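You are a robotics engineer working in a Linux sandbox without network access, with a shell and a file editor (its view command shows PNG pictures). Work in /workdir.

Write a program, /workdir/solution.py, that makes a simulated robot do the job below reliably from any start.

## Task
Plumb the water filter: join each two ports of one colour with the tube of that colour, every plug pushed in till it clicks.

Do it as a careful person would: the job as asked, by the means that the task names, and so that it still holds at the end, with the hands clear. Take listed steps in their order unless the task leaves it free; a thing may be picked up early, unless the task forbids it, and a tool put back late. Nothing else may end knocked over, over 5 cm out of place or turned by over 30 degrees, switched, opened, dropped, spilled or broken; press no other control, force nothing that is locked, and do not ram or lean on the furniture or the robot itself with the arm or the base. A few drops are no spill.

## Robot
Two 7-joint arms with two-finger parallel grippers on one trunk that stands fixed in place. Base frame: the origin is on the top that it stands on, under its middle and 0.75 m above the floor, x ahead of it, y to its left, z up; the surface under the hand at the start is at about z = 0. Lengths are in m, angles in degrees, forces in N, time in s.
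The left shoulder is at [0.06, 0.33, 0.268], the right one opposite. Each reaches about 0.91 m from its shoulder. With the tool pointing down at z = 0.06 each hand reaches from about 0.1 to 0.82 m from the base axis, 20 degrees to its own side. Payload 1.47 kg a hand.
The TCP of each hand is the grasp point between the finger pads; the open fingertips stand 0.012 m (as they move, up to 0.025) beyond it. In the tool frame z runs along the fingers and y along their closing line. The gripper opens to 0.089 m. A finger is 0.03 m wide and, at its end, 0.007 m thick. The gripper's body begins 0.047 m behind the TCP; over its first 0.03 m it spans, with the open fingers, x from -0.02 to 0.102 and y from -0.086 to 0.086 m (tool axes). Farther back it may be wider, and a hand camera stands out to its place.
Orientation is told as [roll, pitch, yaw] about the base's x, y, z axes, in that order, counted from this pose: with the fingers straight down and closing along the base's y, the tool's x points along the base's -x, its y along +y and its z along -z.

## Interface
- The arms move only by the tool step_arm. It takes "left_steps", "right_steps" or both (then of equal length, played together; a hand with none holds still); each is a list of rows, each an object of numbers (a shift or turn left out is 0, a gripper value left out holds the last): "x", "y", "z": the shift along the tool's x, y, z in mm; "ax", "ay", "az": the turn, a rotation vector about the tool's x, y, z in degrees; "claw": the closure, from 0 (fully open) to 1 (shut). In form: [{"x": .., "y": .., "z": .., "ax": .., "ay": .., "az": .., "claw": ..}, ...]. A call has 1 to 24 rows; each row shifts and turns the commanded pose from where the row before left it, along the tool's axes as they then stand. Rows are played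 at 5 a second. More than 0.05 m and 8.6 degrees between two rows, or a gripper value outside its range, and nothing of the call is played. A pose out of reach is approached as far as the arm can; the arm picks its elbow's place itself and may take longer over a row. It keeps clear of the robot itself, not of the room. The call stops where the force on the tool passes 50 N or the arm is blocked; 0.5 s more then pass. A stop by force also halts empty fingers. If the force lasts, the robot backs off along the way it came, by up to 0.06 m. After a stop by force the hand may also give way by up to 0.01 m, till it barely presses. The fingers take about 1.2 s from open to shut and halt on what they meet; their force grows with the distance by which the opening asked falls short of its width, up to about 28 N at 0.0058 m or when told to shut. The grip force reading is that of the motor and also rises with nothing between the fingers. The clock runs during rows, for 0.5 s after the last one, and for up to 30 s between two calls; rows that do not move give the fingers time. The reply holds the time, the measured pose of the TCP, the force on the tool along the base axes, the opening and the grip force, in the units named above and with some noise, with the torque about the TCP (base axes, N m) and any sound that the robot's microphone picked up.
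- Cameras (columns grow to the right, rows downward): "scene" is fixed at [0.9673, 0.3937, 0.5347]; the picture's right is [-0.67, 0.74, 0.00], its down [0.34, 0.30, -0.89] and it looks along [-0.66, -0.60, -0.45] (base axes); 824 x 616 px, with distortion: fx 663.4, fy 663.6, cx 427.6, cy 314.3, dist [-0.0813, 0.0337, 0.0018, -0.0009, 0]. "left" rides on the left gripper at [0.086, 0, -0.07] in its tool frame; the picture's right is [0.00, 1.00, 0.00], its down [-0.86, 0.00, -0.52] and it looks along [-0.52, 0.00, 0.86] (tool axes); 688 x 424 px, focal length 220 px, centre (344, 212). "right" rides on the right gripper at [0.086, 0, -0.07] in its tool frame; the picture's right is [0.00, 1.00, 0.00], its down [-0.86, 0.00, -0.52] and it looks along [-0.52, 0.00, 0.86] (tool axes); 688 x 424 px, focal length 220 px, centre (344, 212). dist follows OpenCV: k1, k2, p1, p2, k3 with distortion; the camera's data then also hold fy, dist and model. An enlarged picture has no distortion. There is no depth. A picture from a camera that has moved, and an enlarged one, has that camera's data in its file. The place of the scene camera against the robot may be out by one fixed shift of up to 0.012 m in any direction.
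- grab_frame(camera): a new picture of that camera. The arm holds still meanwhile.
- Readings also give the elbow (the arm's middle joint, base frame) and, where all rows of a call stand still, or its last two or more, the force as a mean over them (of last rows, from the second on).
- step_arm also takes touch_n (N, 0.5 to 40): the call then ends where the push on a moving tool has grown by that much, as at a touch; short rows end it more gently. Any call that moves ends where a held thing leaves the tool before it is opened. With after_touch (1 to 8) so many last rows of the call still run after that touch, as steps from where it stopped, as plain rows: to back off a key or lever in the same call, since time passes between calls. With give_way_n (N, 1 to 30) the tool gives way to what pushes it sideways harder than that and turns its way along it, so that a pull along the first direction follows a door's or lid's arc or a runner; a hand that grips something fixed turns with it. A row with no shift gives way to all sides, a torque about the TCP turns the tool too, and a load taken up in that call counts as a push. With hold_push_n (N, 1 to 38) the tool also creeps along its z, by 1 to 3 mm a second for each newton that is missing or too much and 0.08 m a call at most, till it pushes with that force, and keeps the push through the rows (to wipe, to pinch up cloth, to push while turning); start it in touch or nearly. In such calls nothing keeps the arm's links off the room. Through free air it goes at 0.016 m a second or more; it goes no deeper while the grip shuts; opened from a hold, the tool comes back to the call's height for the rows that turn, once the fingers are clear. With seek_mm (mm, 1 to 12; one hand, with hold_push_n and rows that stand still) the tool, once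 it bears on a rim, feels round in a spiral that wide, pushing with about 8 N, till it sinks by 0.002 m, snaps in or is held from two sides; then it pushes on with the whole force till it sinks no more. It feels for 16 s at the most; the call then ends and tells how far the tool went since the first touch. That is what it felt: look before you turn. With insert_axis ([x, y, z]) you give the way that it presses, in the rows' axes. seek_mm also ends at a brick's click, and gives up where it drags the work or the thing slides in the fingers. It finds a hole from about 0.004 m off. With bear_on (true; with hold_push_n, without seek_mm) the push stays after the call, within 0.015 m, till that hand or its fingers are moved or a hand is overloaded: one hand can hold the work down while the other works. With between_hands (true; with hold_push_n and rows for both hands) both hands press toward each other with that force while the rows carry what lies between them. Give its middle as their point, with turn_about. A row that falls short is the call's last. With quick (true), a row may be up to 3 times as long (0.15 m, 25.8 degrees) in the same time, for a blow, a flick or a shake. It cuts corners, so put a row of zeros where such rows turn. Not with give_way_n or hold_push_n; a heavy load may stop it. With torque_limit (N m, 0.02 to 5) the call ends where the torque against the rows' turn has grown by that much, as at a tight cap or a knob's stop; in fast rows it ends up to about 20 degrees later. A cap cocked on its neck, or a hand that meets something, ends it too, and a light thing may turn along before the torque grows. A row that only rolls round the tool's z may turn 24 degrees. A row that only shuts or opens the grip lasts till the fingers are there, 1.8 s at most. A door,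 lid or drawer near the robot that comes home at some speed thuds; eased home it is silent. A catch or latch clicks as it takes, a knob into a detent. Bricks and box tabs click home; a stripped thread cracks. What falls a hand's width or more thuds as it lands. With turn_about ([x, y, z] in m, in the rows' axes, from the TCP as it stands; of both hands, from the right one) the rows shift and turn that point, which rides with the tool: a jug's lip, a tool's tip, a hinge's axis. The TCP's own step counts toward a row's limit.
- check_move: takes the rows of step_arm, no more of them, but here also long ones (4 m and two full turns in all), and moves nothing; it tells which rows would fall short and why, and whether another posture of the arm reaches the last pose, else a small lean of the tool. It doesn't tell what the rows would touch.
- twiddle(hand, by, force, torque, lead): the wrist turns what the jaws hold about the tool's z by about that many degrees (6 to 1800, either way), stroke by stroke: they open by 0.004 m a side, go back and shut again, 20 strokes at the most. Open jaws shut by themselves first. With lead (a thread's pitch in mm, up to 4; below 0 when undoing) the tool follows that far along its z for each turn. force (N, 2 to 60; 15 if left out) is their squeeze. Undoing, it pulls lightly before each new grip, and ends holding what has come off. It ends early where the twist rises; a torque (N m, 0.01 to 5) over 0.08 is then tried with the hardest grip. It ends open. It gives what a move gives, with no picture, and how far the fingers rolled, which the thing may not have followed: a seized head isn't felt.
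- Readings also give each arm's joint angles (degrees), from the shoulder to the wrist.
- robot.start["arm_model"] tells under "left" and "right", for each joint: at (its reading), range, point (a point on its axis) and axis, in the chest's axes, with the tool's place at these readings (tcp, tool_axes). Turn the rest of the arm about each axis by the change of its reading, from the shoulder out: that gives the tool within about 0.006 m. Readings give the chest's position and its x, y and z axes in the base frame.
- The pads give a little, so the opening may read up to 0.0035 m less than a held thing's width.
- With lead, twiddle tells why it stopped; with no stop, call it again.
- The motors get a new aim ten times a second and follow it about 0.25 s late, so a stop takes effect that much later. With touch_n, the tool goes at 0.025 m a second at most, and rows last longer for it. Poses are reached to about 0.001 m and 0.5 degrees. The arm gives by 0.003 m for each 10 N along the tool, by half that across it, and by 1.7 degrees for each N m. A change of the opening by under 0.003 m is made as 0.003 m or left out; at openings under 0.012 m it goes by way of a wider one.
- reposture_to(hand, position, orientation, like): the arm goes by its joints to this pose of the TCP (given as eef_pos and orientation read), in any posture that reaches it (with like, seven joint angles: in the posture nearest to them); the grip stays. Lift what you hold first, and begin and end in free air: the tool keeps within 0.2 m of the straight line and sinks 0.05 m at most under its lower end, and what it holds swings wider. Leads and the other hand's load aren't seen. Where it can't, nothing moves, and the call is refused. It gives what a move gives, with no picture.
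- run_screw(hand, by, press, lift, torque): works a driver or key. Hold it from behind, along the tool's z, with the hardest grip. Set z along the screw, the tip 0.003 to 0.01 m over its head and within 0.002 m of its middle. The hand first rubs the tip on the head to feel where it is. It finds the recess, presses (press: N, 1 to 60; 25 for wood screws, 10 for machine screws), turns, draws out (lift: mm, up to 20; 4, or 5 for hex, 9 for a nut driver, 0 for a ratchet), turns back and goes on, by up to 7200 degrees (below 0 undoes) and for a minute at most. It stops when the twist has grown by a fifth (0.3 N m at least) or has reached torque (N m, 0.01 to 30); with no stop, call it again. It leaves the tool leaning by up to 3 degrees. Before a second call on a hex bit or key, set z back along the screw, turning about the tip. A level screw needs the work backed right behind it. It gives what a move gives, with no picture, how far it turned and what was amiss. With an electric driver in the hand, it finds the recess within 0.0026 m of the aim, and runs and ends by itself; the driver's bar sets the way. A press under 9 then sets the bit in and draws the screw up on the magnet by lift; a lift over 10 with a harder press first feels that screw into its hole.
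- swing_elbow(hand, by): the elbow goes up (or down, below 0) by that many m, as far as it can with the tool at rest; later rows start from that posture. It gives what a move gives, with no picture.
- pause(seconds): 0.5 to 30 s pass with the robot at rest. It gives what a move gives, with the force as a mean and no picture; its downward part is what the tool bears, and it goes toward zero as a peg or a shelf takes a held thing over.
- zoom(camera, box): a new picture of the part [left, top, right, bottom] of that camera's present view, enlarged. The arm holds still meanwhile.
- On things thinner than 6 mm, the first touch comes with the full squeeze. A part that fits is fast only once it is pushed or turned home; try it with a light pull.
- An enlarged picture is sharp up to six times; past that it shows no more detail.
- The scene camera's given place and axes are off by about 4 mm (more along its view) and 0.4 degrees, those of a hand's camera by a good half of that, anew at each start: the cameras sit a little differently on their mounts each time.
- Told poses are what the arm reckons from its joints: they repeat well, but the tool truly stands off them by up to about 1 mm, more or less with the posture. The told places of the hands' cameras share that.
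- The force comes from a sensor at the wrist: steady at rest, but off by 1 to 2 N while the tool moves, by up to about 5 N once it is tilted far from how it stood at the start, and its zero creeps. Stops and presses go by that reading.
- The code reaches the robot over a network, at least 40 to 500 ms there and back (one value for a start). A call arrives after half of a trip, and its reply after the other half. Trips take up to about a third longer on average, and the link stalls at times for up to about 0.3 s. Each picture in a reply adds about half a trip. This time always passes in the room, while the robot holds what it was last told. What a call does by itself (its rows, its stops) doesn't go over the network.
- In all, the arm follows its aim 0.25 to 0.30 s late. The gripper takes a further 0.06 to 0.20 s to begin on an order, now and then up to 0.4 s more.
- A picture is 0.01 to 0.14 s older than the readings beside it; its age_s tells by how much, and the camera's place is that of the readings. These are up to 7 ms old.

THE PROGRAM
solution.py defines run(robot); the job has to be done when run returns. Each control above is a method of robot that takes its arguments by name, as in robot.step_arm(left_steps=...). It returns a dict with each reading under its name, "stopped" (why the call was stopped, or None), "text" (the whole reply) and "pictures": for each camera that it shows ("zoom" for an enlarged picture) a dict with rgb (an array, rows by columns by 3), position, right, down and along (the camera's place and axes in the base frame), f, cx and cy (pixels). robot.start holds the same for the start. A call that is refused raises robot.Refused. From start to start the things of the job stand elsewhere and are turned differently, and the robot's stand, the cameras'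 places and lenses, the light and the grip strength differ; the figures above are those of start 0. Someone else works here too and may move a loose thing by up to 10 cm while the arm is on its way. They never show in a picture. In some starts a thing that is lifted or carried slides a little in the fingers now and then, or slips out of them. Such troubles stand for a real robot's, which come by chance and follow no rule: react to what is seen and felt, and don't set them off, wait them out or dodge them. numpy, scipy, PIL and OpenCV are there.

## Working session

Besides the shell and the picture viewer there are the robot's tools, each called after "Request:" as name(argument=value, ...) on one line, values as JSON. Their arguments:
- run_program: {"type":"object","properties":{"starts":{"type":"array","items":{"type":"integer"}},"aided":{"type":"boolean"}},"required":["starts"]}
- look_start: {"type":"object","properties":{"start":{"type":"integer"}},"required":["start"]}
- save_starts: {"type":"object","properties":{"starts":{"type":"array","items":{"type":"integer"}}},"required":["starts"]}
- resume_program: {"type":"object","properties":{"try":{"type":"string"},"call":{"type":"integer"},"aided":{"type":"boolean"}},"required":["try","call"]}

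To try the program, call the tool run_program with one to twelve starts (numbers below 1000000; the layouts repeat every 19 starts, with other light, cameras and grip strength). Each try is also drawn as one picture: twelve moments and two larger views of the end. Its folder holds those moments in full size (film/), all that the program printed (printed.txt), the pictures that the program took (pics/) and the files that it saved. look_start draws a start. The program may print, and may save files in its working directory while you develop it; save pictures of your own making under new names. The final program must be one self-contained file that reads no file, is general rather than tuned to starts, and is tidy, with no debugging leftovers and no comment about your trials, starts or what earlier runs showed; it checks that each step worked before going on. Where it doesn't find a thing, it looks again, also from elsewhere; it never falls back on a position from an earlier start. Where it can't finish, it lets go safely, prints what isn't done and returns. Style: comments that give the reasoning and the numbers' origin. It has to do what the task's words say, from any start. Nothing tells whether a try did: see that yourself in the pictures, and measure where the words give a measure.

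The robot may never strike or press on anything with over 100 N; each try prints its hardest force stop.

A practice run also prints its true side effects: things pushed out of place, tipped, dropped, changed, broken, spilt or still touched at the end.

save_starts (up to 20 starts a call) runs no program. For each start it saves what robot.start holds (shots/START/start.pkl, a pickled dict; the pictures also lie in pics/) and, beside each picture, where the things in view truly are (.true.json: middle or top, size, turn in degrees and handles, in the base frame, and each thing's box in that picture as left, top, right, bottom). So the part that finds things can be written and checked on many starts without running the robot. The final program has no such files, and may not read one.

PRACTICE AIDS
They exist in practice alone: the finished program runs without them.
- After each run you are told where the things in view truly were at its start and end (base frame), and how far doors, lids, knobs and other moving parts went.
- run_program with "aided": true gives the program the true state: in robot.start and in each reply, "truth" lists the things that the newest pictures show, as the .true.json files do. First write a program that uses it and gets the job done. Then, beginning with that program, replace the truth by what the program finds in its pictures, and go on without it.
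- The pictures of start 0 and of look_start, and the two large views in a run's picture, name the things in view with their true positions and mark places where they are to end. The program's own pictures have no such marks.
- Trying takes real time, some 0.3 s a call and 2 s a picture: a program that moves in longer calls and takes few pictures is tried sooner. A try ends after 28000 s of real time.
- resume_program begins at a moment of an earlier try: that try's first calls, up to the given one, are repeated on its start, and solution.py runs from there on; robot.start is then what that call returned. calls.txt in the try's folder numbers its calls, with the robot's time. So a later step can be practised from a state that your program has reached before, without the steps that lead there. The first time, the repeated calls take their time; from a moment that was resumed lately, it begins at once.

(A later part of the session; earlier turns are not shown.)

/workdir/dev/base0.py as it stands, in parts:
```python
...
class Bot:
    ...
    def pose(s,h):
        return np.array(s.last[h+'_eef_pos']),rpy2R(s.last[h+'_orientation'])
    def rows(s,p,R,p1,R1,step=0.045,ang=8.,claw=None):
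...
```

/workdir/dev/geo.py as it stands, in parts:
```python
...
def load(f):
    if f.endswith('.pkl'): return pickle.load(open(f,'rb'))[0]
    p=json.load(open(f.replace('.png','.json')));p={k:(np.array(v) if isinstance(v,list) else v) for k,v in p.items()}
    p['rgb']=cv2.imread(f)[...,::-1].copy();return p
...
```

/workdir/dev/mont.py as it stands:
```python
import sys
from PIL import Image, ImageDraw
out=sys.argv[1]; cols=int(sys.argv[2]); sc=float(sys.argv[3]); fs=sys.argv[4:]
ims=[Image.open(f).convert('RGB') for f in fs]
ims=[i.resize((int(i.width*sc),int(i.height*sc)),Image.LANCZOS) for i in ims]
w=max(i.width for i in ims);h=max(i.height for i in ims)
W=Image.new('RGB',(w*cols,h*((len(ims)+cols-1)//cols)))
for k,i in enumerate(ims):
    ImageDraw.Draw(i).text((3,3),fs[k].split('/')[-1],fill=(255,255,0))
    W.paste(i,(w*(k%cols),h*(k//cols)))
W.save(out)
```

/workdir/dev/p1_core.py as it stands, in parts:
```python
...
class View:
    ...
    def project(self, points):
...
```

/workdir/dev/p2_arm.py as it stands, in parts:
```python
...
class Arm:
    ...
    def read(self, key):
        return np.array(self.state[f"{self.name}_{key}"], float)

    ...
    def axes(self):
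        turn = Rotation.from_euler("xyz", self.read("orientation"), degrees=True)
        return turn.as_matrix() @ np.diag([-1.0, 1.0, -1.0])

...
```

View /tmp/a.png

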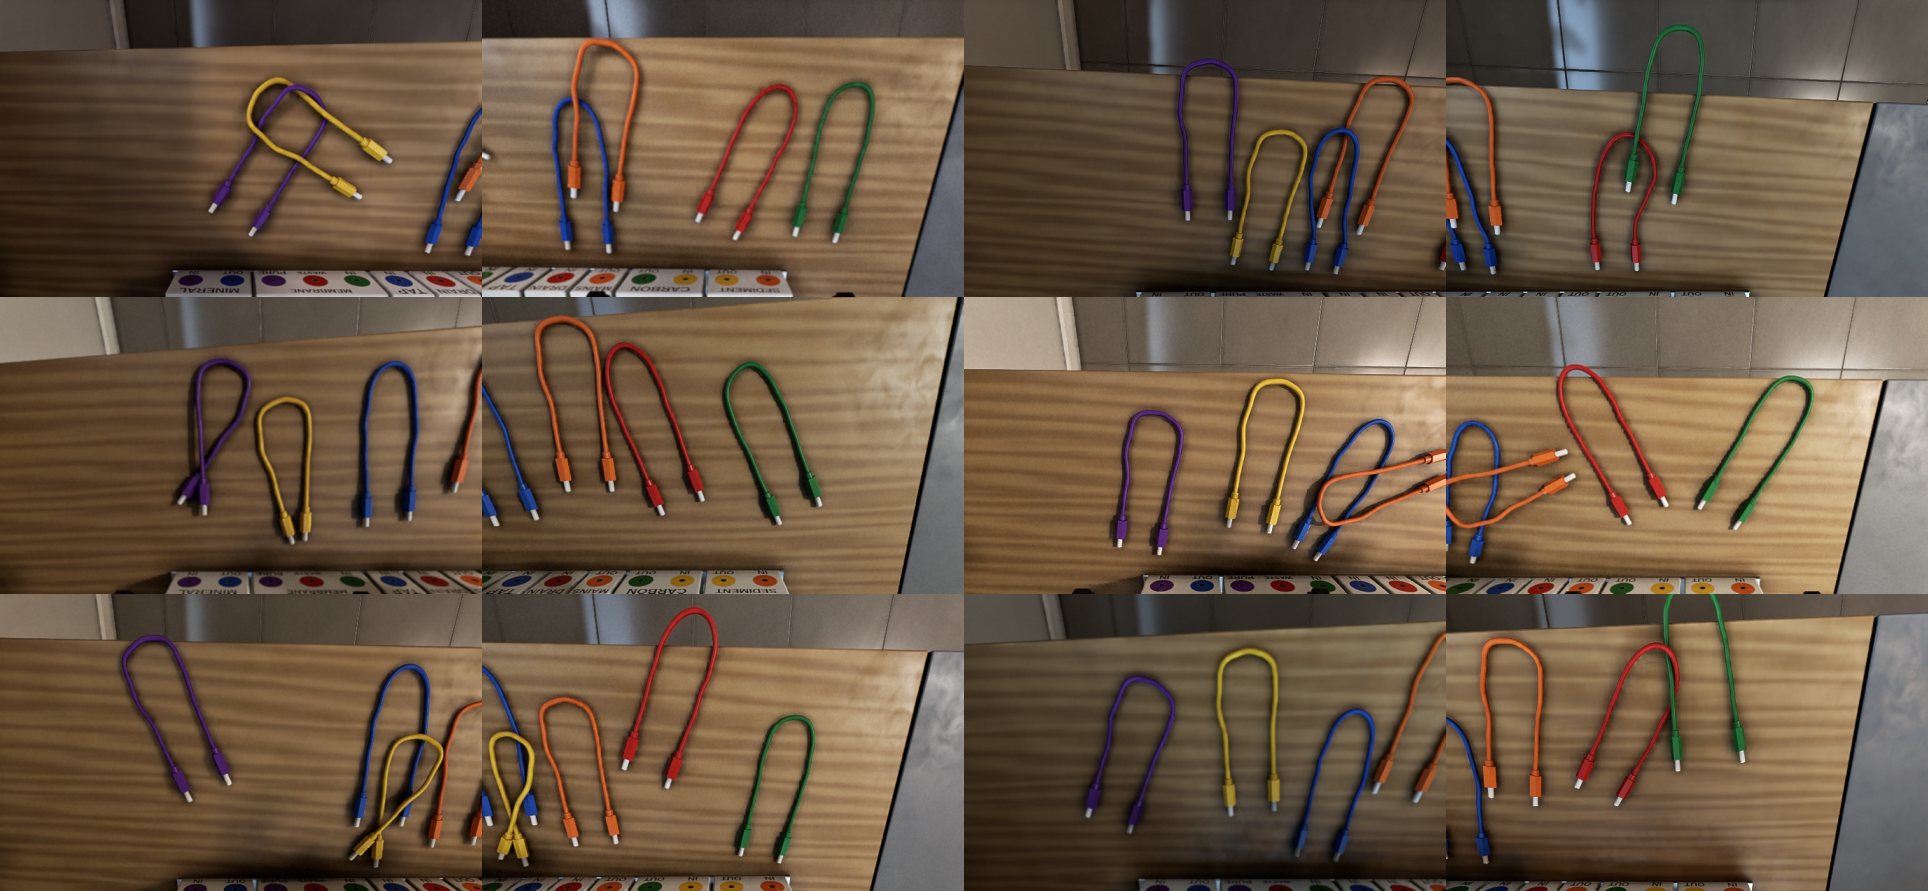

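View /tmp/b.png

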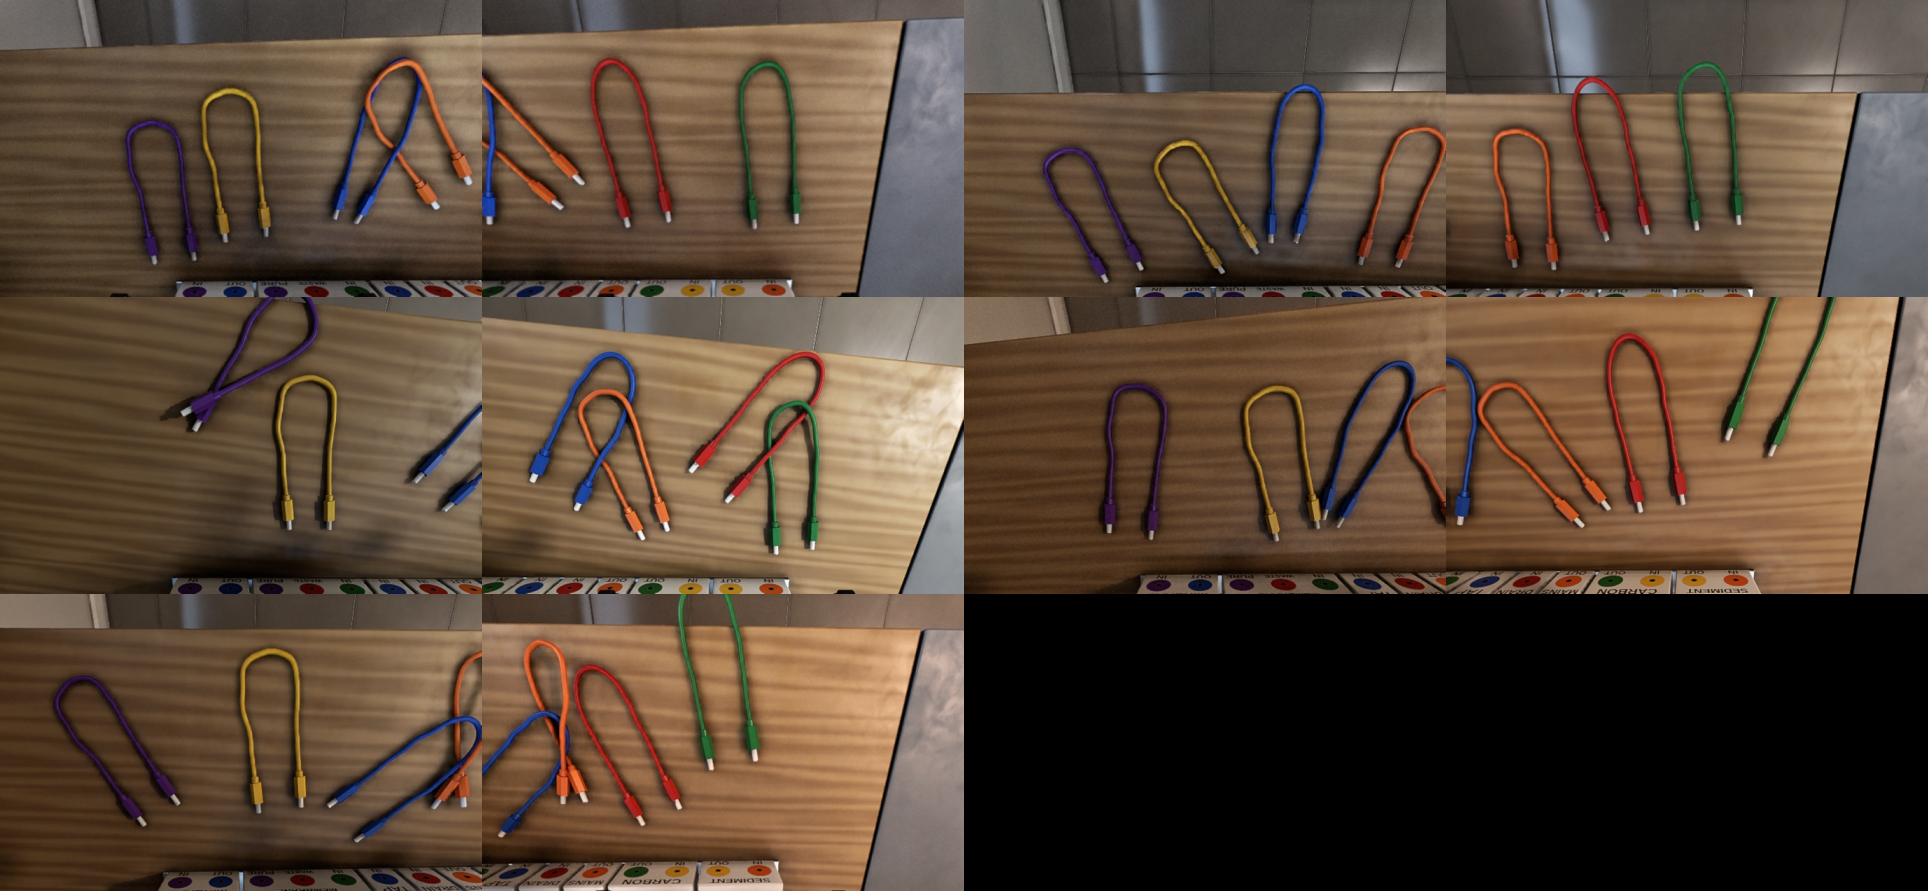

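View /tmp/c.png

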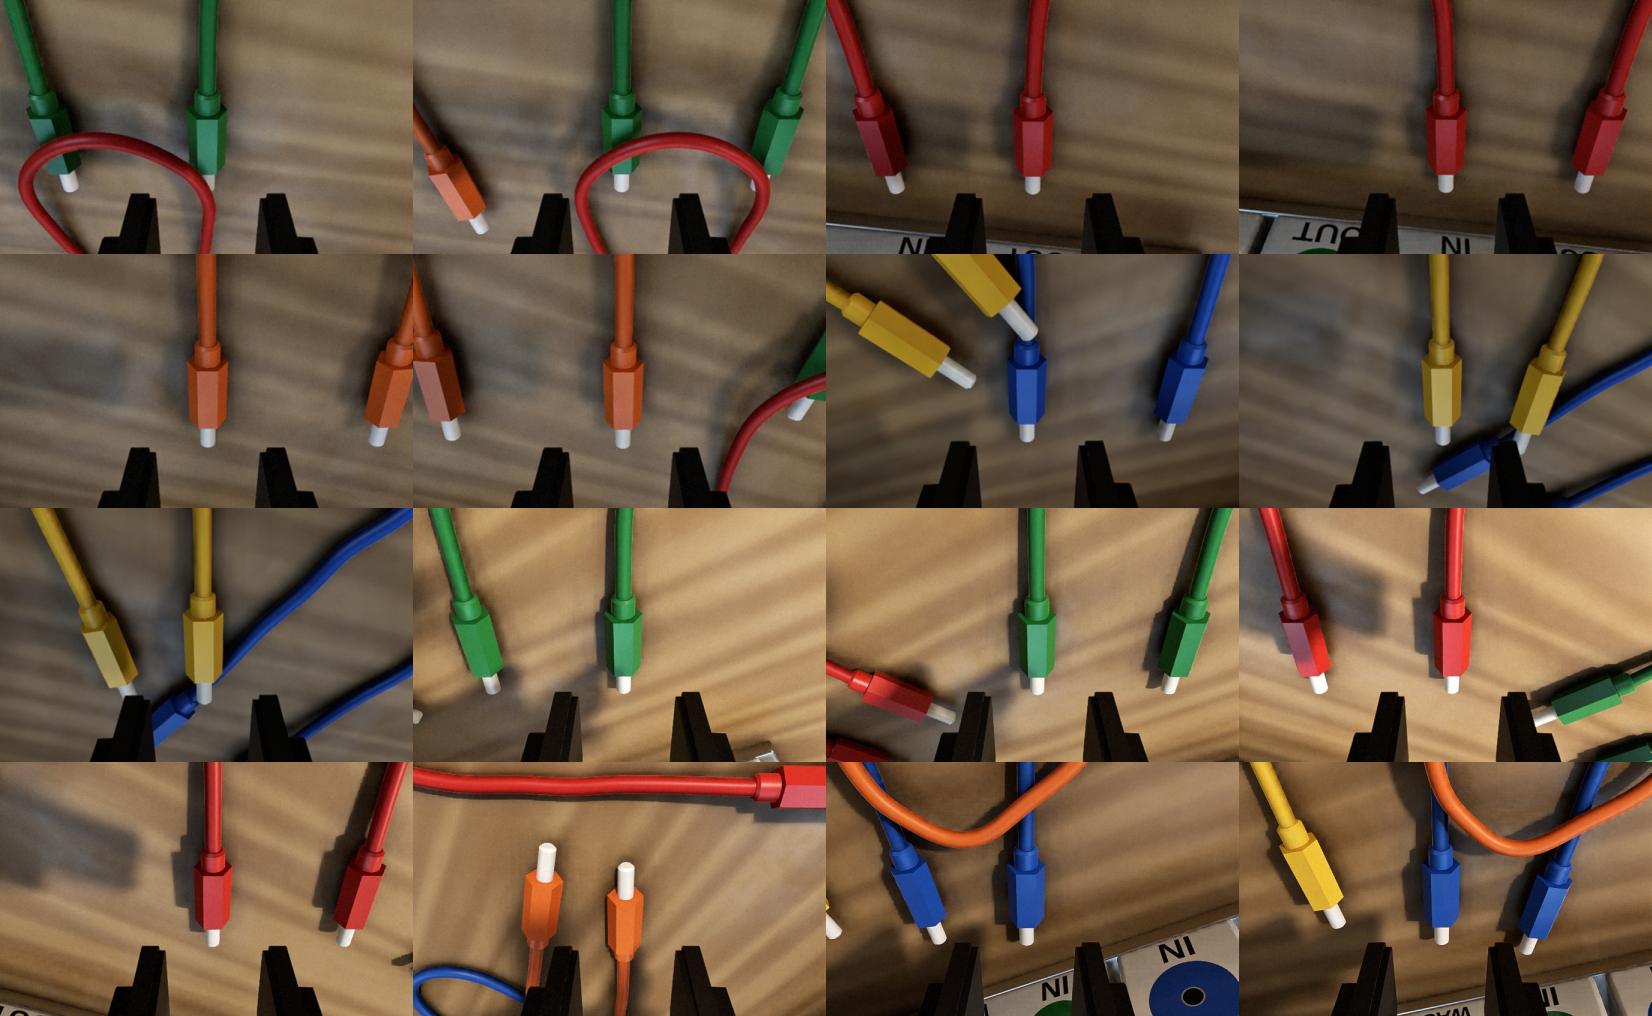

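```bash
cd /workdir/dev; cat > c1.py <<'E'
exec(open('p1_core.py').read())
import pickle,glob
np.set_printoptions(precision=2,suppress=True,linewidth=200)
COL={'red':(255,0,0),'orange':(255,128,0),'yellow':(230,230,0),'green':(0,200,0),'blue':(0,80,255),'purple':(180,0,255),'wood':(120,90,60),'white':(0,0,0)}
def lin(x): return x/255.
S=[]
for f in sorted(glob.glob('../runs/009_start*/d*.pkl')):
    if not('over2' in f or 'close' in f): continue
    d=pickle.load(open(f,'rb'));v=View(d['pic'])
    im=cv2.GaussianBlur(v.rgb.astype(np.float32),(0,0),1.2 if 'close' in f else .8)
    px=im[::5,::5].reshape(-1,3)
    ch=px/px.sum(1,keepdims=True).clip(1)
    ok=(px.max(1)>30)&(px[:,0]>px[:,1])&(px[:,1]>px[:,2]*1.1)
    wood=np.median(ch[ok],0)
    S.append((f,wood,np.median(px[ok],0)))
    if 'over2' in f: print(f[8:],wood,np.median(px[ok],0))
E
python3 c1.py; cd ..; ls runs/005_start5/pics | tail; ls runs/007_start5/pics runs/006_start5/pics
```

```text
009_start0/d001_left_over2.pkl [0.41 0.34 0.25] [81.17 66.8  50.13]
009_start0/d003_right_over2.pkl [0.4  0.34 0.26] [125.86 103.74  79.03]
009_start1/d001_left_over2.pkl [0.43 0.33 0.24] [81.46 64.8  47.61]
009_start1/d003_right_over2.pkl [0.42 0.33 0.24] [134.66 105.25  76.24]
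009_start10/d001_left_over2.pkl [0.44 0.34 0.22] [101.86  77.57  50.99]
009_start10/d003_right_over2.pkl [0.43 0.34 0.24] [129.24 101.49  73.39]
009_start11/d001_left_over2.pkl [0.41 0.34 0.25] [76.27 63.98 47.38]
009_start11/d003_right_over2.pkl [0.42 0.34 0.24] [122.37  95.13  69.06]
009_start13/d001_left_over2.pkl [0.42 0.33 0.25] [88.02 69.91 51.97]
009_start13/d003_right_over2.pkl [0.42 0.33 0.25] [120.24  92.59  68.57]
009_start14/d001_left_over2.pkl [0.42 0.33 0.25] [95.9  73.92 54.94]
009_start14/d003_right_over2.pkl [0.42 0.33 0.25] [110.93  86.46  67.22]
009_start16/d001_left_over2.pkl [0.43 0.34 0.23] [87.83 68.27 46.42]
009_start16/d003_right_over2.pkl [0.41 0.34 0.25] [148.47 118.6   88.52]
009_start17/d001_left_over2.pkl [0.46 0.33 0.21] [92.58 64.74 42.88]
009_start17/d003_right_over2.pkl [0.46 0.33 0.22] [142.12 100.24  66.63]
009_start18/d001_left_over2.pkl [0.44 0.33 0.23] [86.11 63.73 45.23]
009_start18/d003_right_over2.pkl [0.45 0.33 0.22] [145.72 104.46  72.18]
009_start2/d001_left_over2.pkl [0.42 0.34 0.25] [76.61 60.88 44.99]
009_start2/d003_right_over2.pkl [0.4  0.34 0.26] [109.15  92.7   72.41]
009_start6/d001_left_over2.pkl [0.44 0.33 0.23] [95.4  72.69 51.4 ]
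009_start6/d003_right_over2.pkl [0.42 0.34 0.24] [121.77  94.53  66.57]
009_start7/d001_left_over2.pkl [0.43 0.33 0.23] [130.11 101.02  72.57]
009_start7/d003_right_over2.pkl [0.42 0.34 0.24] [155.67 123.05  89.53]
034_zoom.json
034_zoom.png
035_zoom.json
035_zoom.png
038_right.json
038_right.png
039_zoom.json
039_zoom.png
040_scene.json
040_scene.png
runs/006_start5/pics:
030_zoom.json
030_zoom.png
035_zoom.json
035_zoom.png
041_zoom.json
041_zoom.png
045_zoom.json
045_zoom.png
046_zoom.json
046_zoom.png
050_right.json
050_right.png
051_zoom.json
051_zoom.png

runs/007_start5/pics:
031_zoom.json
031_zoom.png
035_zoom.json
035_zoom.png
039_zoom.json
039_zoom.png
058_zoom.json
058_zoom.png
059_zoom.json
059_zoom.png
069_right.json
069_right.png
070_zoom.json
070_zoom.png
```

```bash
cd /workdir; python3 dev/mont.py /tmp/a.png 3 0.8 runs/005_start5/pics/0{20,21,35,38,39}*.png runs/005_start5/pics/040_scene.png runs/007_start5/pics/{031_zoom,069_right,070_zoom}.png 2>&1 || ls runs/005_start5/pics
```

```text
Traceback (most recent call last):
  File "/workdir/dev/mont.py", line 4, in <module>
    ims=[Image.open(f).convert('RGB') for f in fs]
         ~~~~~~~~~~^^^
FileNotFoundError: [Errno 2] No such file or directory: 'runs/005_start5/pics/021*.png'
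000_left.json
000_left.png
000_right.json
000_right.png
000_scene.json
000_scene.png
020_zoom.json
020_zoom.png
022_zoom.json
022_zoom.png
023_left.json
023_left.png
026_zoom.json
026_zoom.png
028_zoom.json
028_zoom.png
029_left.json
029_left.png
030_zoom.json
030_zoom.png
031_scene.json
031_scene.png
034_zoom.json
034_zoom.png
035_zoom.json
035_zoom.png
038_right.json
038_right.png
039_zoom.json
039_zoom.png
040_scene.json
040_scene.png
```

View /tmp/a.png

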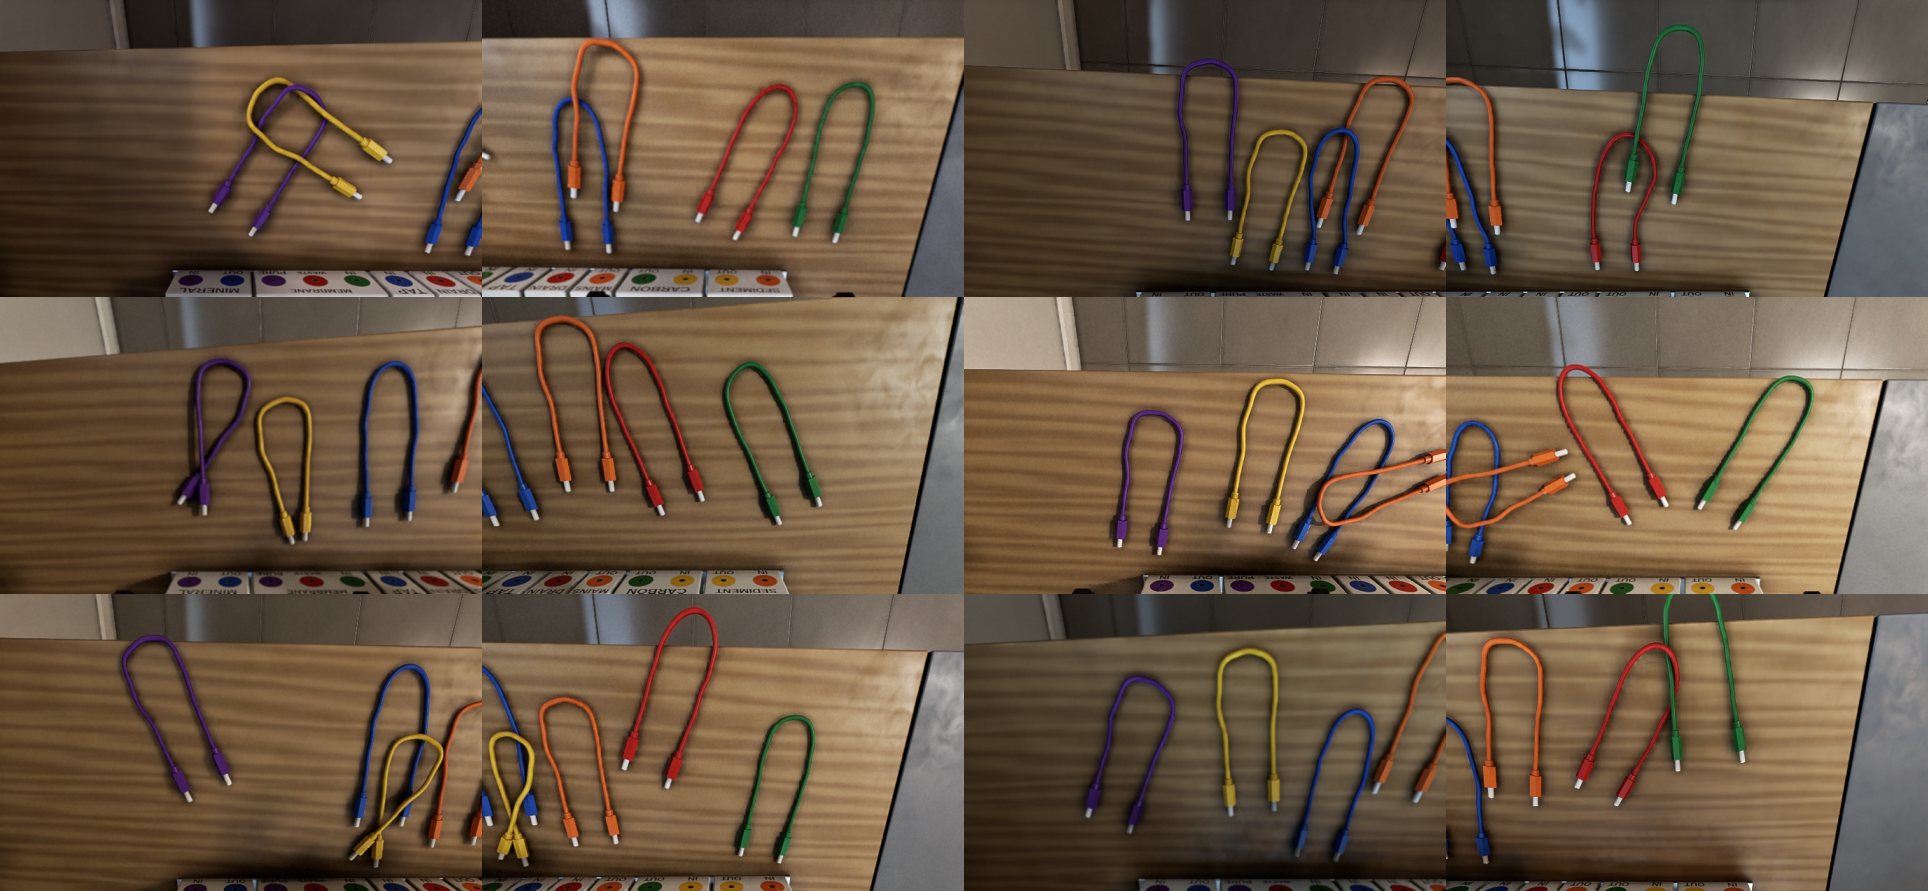

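```bash
cd /workdir; python3 dev/mont.py /tmp/d.png 3 0.75 runs/005_start5/pics/0{20,22,23,31,38,39,40}*.png runs/007_start5/pics/{031_zoom,069_right}.png
```

```text
(no output)
```

View /tmp/d.png

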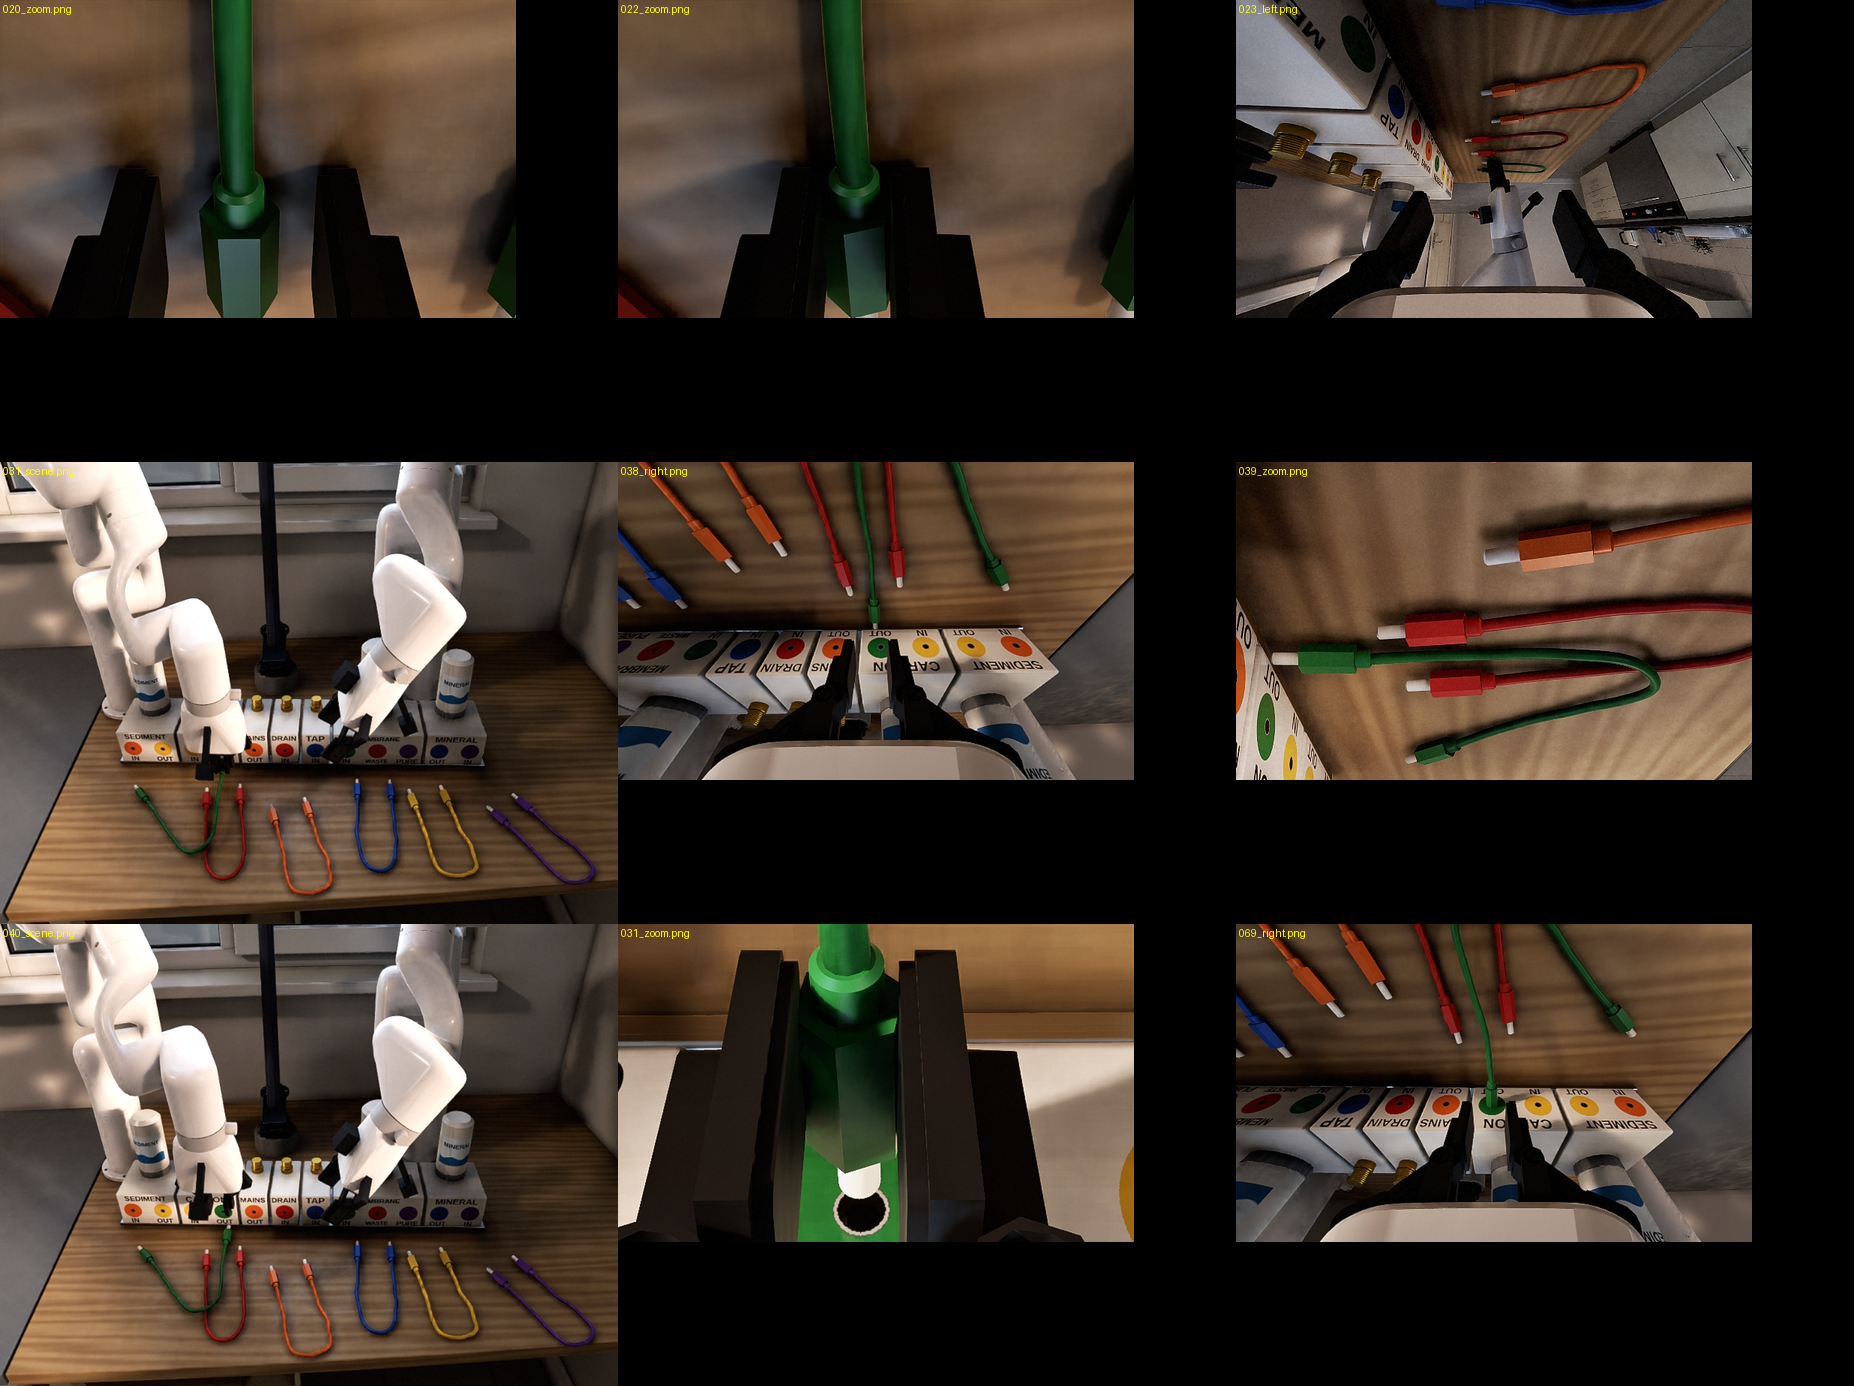

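```bash
cd /workdir/dev; cat > c1.py <<'E'
exec(open('p1_core.py').read())
import pickle,glob
np.set_printoptions(precision=2,suppress=True,linewidth=200)
COL={'red':(255,0,0),'orange':(255,128,0),'yellow':(200,200,0),'green':(0,200,0),'blue':(0,80,255),'purple':(180,0,255),'wood':(90,60,40),'white':(0,0,0)}
W=np.array([.425,.333,.242])
S={k:[] for k in COL};S0={k:[] for k in COL}
rng=np.random.default_rng(0)
for f in sorted(glob.glob('../runs/009_start*/d*.pkl')):
    if not('close' in f): continue
    d=pickle.load(open(f,'rb'));v=View(d['pic'])
    im=cv2.GaussianBlur(v.rgb.astype(np.float32),(0,0),1.2)
    px=im[::5,::5].reshape(-1,3)
    ch=px/px.sum(1,keepdims=True).clip(1)
    ok=(px.max(1)>30)&(px[:,0]>px[:,1])&(px[:,1]>px[:,2]*1.1)
    wood=np.median(ch[ok],0)
    # target plug = nearest to TCP
    tcp=np.array(d['state'][d['hand']+'_eef_pos'])
    t=min([t for t in d['truth'] if 'plug' in t['name']],key=lambda t:np.linalg.norm(np.array(t['centre'])[:2]-tcp[:2]))
    c=t['name'].split()[0]
    hsv=cv2.cvtColor(im/255,cv2.COLOR_RGB2HSV)
    cx,cy=v.project(np.array(t['centre'])).astype(int)
    # centre column search: use local patch
    g=W/wood
    p=im[cy-70:cy-15,cx-14:cx+15].reshape(-1,3)
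    p=p[rng.choice(len(p),60)]
    S[c].append(p*g);S0[c].append(p)
    p=np.r_[im[::17,40:200:17].reshape(-1,3),im[::17,480:640:17].reshape(-1,3)];p=p[rng.choice(len(p),60)]
    S['wood'].append(p*g);S0['wood'].append(p)
out=[]
for T in (S0,S):
    M=np.full((800,900,3),255,np.uint8)
    for a in range(0,360,10):
        cv2.line(M,(int((a+60)%360*2.5),0),(int((a+60)%360*2.5),800),(220,220,220),1)
        if a%30==0: cv2.putText(M,str(a),(int((a+60)%360*2.5),790),0,.4,(0,0,0))
    for s in range(10): cv2.line(M,(0,800-s*80),(900,800-s*80),(220,220,220),1)
    for k in ['wood','red','orange','yellow','green','blue']:
        p=np.concatenate(T[k]).astype(np.float32)
        h=cv2.cvtColor(p[None]/255,cv2.COLOR_RGB2HSV)[0]
        for a,s,_ in h: cv2.circle(M,(int((a+60)%360*2.5),int(800-s*800)),1,COL[k],-1)
    out.append(M)
cv2.imwrite('/tmp/a.png',np.hstack(out)[...,::-1])
E
python3 c1.py
```

```text
(no output)
```

View /tmp/a.png

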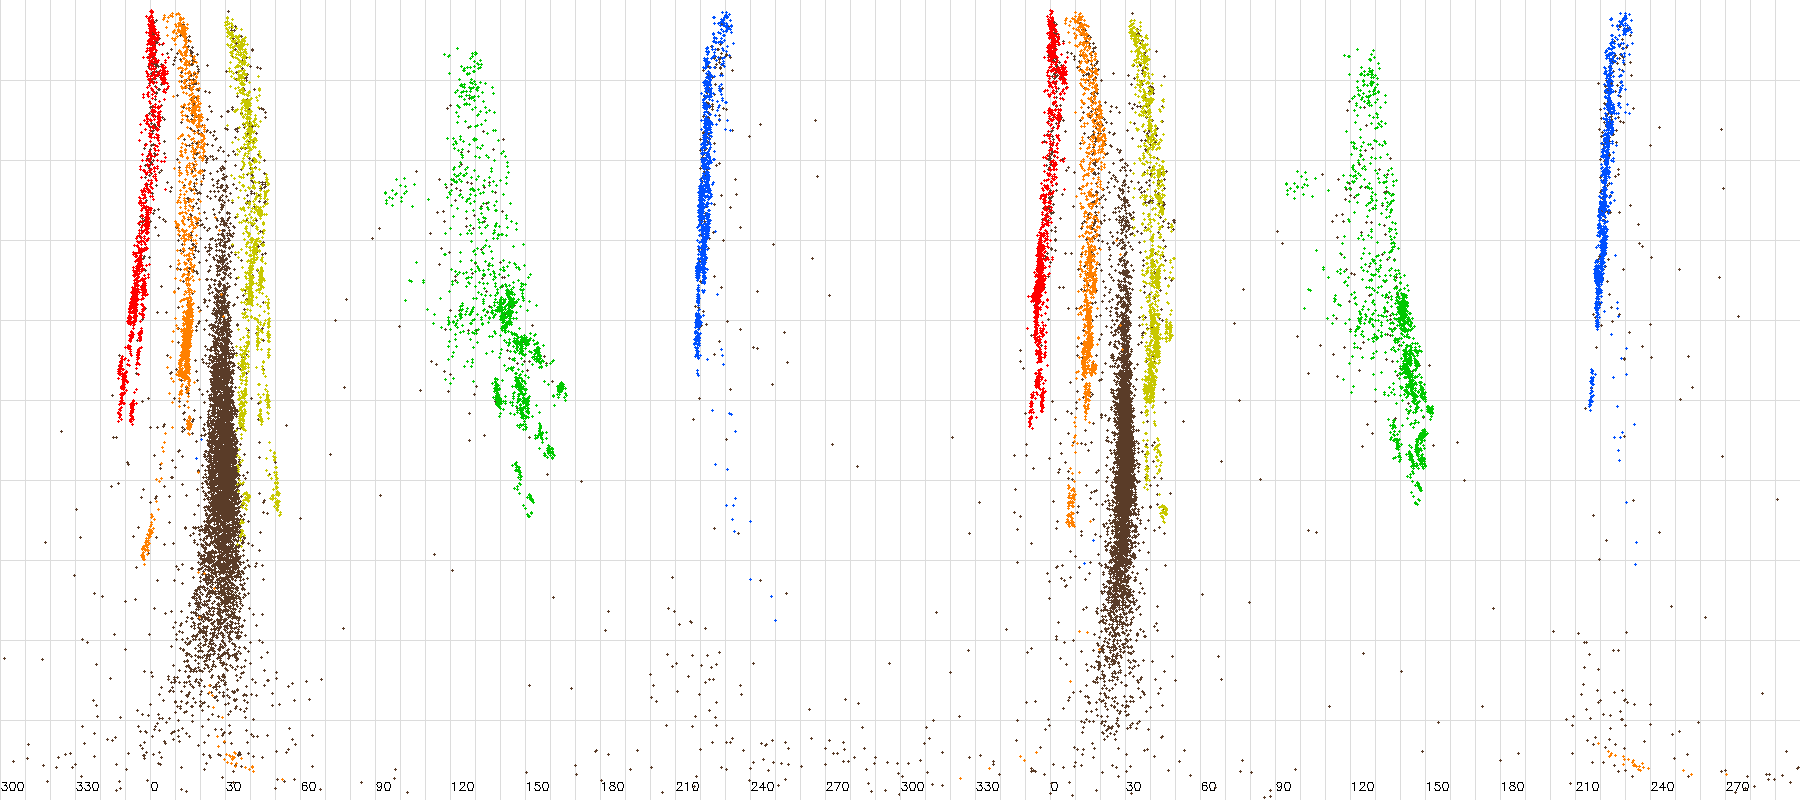

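```bash
cd /workdir/dev; cat > q1_see.py <<'E'
import numpy as np
import cv2
from scipy.optimize import least_squares, linear_sum_assignment
from scipy.spatial.transform import Rotation

UP = np.array([0.0, 0.0, 1.0])
PORTS = 12
PORT_PITCH = 0.058
PORT_Z = 0.041
DISC_R = 0.017
FULL_GAP = 0.0889
WOOD = np.array([0.425, 0.333, 0.242], np.float32)
HUES = {"red": (-22, 8.5), "orange": (8.5, 24), "yellow": (35.5, 70), "green": (85, 175), "blue": (203, 243),
        "purple": (250, 310)}
COLOURS = list(HUES)
WHITE = len(COLOURS)
STEM, STEM_R = 0.015, 0.00315
BODY, BODY_R = 0.028, 0.007
COLLAR, COLLAR_R = 0.006, 0.0045
TUBE_R = 0.0028
REST_Z = 0.0068


def heading(angle):
    """Level unit vector, `angle` degrees from the base's x."""
    angle = np.radians(angle)
    return np.stack([np.cos(angle), np.sin(angle), np.zeros_like(angle)], -1)


def angle_of(v):
    return float(np.degrees(np.arctan2(v[1], v[0])))


def wrap(angle):
    return (angle + 180.0) % 360.0 - 180.0


def ramp(x, low, high):
    return np.clip((x - low) / (high - low), 0, 1)


def tool_axes(angle, lean):
    """Fingers down, the camera's side towards `angle`, the wrist leaning that way by `lean`."""
    return Rotation.from_euler("yz", [lean, angle], degrees=True).as_matrix() @ np.diag([1.0, -1.0, -1.0])


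def saturation(rgb):
    top = rgb.max(-1)
    return (top - rgb.min(-1)) / (top + 12.0)


def wood_balance(rgb):
    pixels = cv2.blur(rgb, (5, 5))[::5, ::5].reshape(-1, 3).astype(np.float32)
    red, green, blue = pixels.T
    brown = pixels[(red > 30) & (red > 1.1 * green) & (green > 1.15 * blue)]
    return WOOD / np.median(brown / brown.sum(1, keepdims=True), 0) if len(brown) > 200 else np.ones(3, np.float32)


class View:
    def __init__(self, picture, fix=np.zeros(6), balance=None):
        self.picture = picture
        self.rgb = np.asarray(picture["rgb"])
        self.told = np.array([picture["right"], picture["down"], picture["along"]], float).T
        self.focal = np.array([picture["f"], picture.get("fy", picture["f"])], float)
        self.centre = np.array([picture["cx"], picture["cy"]], float) - 0.5
        self.dist = np.array(picture["dist"], float) if "dist" in picture else None
        self.balance = wood_balance(self.rgb) if balance is None else balance
        self.correct(fix)
        self.labels = self.classify()

    def correct(self, fix):
        self.origin = np.array(self.picture["position"], float) + self.told @ fix[:3]
        self.axes = self.told @ Rotation.from_rotvec(fix[3:]).as_matrix()

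    def classify(self):
        rgb = cv2.GaussianBlur(self.rgb.astype(np.float32), (0, 0), 0.8) * self.balance
        sat = saturation(rgb)
        hue = (cv2.cvtColor(rgb / 255, cv2.COLOR_RGB2HSV)[..., 0] + 35) % 360 - 35
        hue += 4 * ramp(sat, 0.6, 0.85)
        vivid = ramp(sat, 0.22, 0.34) * ramp(rgb.max(-1), 10, 20)
        layers = [vivid * ramp(hue, low - 2, low + 2) * ramp(hue, high + 2, high - 2) for low, high in HUES.values()]
        palest = rgb.min(-1)
        window = 2 * int(0.015 * self.focal[0] / self.origin[2]) + 3
        around = cv2.medianBlur(np.clip(palest, 0, 255).astype(np.uint8), min(window, 255))
        layers.append(ramp(palest / (around + 8.0), 1.1, 1.4) * ramp(sat, 0.4, 0.28))
        return np.stack(layers).astype(np.float32)

    def project(self, points):
        local = (np.asarray(points) - self.origin) @ self.axes
        xy = local[..., :2] / np.maximum(local[..., 2:], 1e-3)
        if self.dist is not None:
            k1, k2, p1, p2, _ = self.dist
            xy = np.clip(xy, -1.2, 1.2)
            x, y = xy[..., 0], xy[..., 1]
            r2 = x * x + y * y
            gain = 1 + k1 * r2 + k2 * r2 * r2
            xy = np.stack([x * gain + 2 * p1 * x * y + p2 * (r2 + 2 * x * x),
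                           y * gain + 2 * p2 * x * y + p1 * (r2 + 2 * y * y)], -1)
        return xy * self.focal + self.centre

    def rays(self, pixels):
        xy = (np.asarray(pixels, float) - self.centre) / self.focal
        return np.concatenate([xy, np.ones_like(xy[..., :1])], -1) @ self.axes.T

    def on_plane(self, pixels, point, normal):
        rays = self.rays(pixels)
        return self.origin + rays * (((point - self.origin) @ normal) / (rays @ normal))[..., None]

    def sample(self, points, image=None):
        """Colours at a 2-D array of 3-D points; black outside the picture."""
        px = self.project(points).astype(np.float32)
        image = self.rgb.astype(np.float32) if image is None else image
        return cv2.remap(image, px[..., 0], px[..., 1], cv2.INTER_LINEAR)


class Plan:
    """The labels of a view, laid out on a level plane."""

    def __init__(self, view, height, low, high, cell=0.001):
        self.low, self.cell, self.height = np.array(low[:2]), cell, height
        x, y = np.meshgrid(np.arange(low[0], high[0], cell), np.arange(low[1], high[1], cell), indexing="ij")
        self.points = np.stack([x, y, np.full_like(x, height)], -1)
        px = view.project(self.points).astype(np.float32)
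        self.layers = np.stack([cv2.remap(layer, px[..., 0], px[..., 1], cv2.INTER_LINEAR) for layer in view.labels])

    def at(self, layer, points):
        cells = np.rint((points[..., :2] - self.low) / self.cell).astype(int)
        cells = np.clip(cells, 0, np.array(layer.shape) - 1)
        return layer[cells[..., 0], cells[..., 1]]


class Plug:
    def __init__(self, colour, middle, angle, pitch=0.0, score=0.0):
        self.colour, self.middle, self.angle, self.pitch, self.score = colour, np.array(middle), angle, pitch, score

    @property
    def back(self):
        return heading(self.angle) * np.cos(np.radians(self.pitch)) + UP * np.sin(np.radians(self.pitch))

    @property
    def tip(self):
        return self.middle - self.back * (BODY / 2 + STEM)


def spots(along, across):
    return np.array([(a, b) for a in along for b in across]) / 1000


def find_plugs(plan, colour):
    paint, white = plan.layers[colour], plan.layers[WHITE]
    thick = cv2.GaussianBlur(paint, (0, 0), 0.004 / plan.cell)
    middles = plan.points[::2, ::2][thick[::2, ::2] > 0.5]
    if not len(middles):
        return []
    paint, white = (cv2.GaussianBlur(layer, (0, 0), 1.0) for layer in (paint, white))
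    angles = np.arange(-180, 180, 5.0)

    def mean(layer, offsets):
        offsets = offsets[:, :1, None] * heading(angles) + offsets[:, 1:, None] * heading(angles + 90)
        return sum(plan.at(layer, middles[:, None] + offset) for offset in offsets) / len(offsets)

    body = mean(paint, spots((-12, -6, 0, 6, 12), (-5, 0, 5)))
    beside = mean(paint, np.r_[spots((-10, 0, 10), (-11, 11)), spots((-19, 25), (-6.5, 6.5))])
    tube = mean(paint, spots((19, 26, 33), (0,)))
    stem = mean(white, spots((-19, -22, -25), (0,))) - mean(white, np.r_[spots((-22,), (-7, 7)), spots((-35,), (0,))])
    score = 0.55 * body - 0.2 * beside + 0.15 * tube + 0.3 * np.maximum(stem, 0)
    plugs = []
    while len(plugs) < 4 and score.max() > 0.5:
        index, turn = np.unravel_index(score.argmax(), score.shape)
        plug = Plug(colour, middles[index], angles[turn], score=float(score.max()))
        plugs.append(plug)
        tips = middles[:, None] - heading(angles) * (BODY / 2 + STEM / 2)
        score[np.linalg.norm(tips - plug.middle + plug.back * (BODY / 2 + STEM / 2), axis=-1) < 0.009] = 0
        offset = middles - plug.middle
        score[(np.abs(offset @ plug.back) < 0.024) & (np.abs(offset @ heading(plug.angle + 90)) < 0.006)] = 0
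    return plugs
E
cat > t4.py <<'E'
exec(open('q1_see.py').read())
import pickle,glob,time,sys
np.set_printoptions(precision=2,suppress=True,linewidth=200)
PAL=np.array([(255,0,0),(255,140,0),(255,255,0),(0,200,0),(0,80,255),(180,0,255),(255,255,255)],float)
def labim(v): return np.clip(np.einsum('khw,kc->hwc',v.labels,PAL)+v.rgb*.25,0,255).astype(np.uint8)
if __name__=='__main__':
  ims=[]
  for f in sorted(glob.glob('../runs/009_start*/d*over2.pkl')):
    d=pickle.load(open(f,'rb'));t0=time.time();v=View(d['pic'])
    plan=Plan(v,REST_Z,(v.origin[0]-.22,v.origin[1]-.4),(v.origin[0]+.15,v.origin[1]+.4))
    im=np.ascontiguousarray(labim(v))
    for c in range(6):
        for p in find_plugs(plan,c):
            a,b=v.project(np.array([p.tip,p.middle+p.back*.02])).astype(int)
            cv2.line(im,tuple(map(int,a)),tuple(map(int,b)),(0,255,255),1);cv2.putText(im,'%d'%(p.score*100),(int(a[0])-10,int(a[1])+18),0,.55,(0,255,255),1)
    cv2.putText(im,f[12:20],(5,20),0,.6,(255,255,255));ims.append(im)
  print(time.time()-t0)
  for k in range(2):
    cv2.imwrite(f'/tmp/l{k}.png',np.vstack([np.hstack(ims[k*12+r*3:k*12+r*3+3]) for r in range(4)])[...,::-1])
E
python3 t4.py
```

```text
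0.6061611175537109
```

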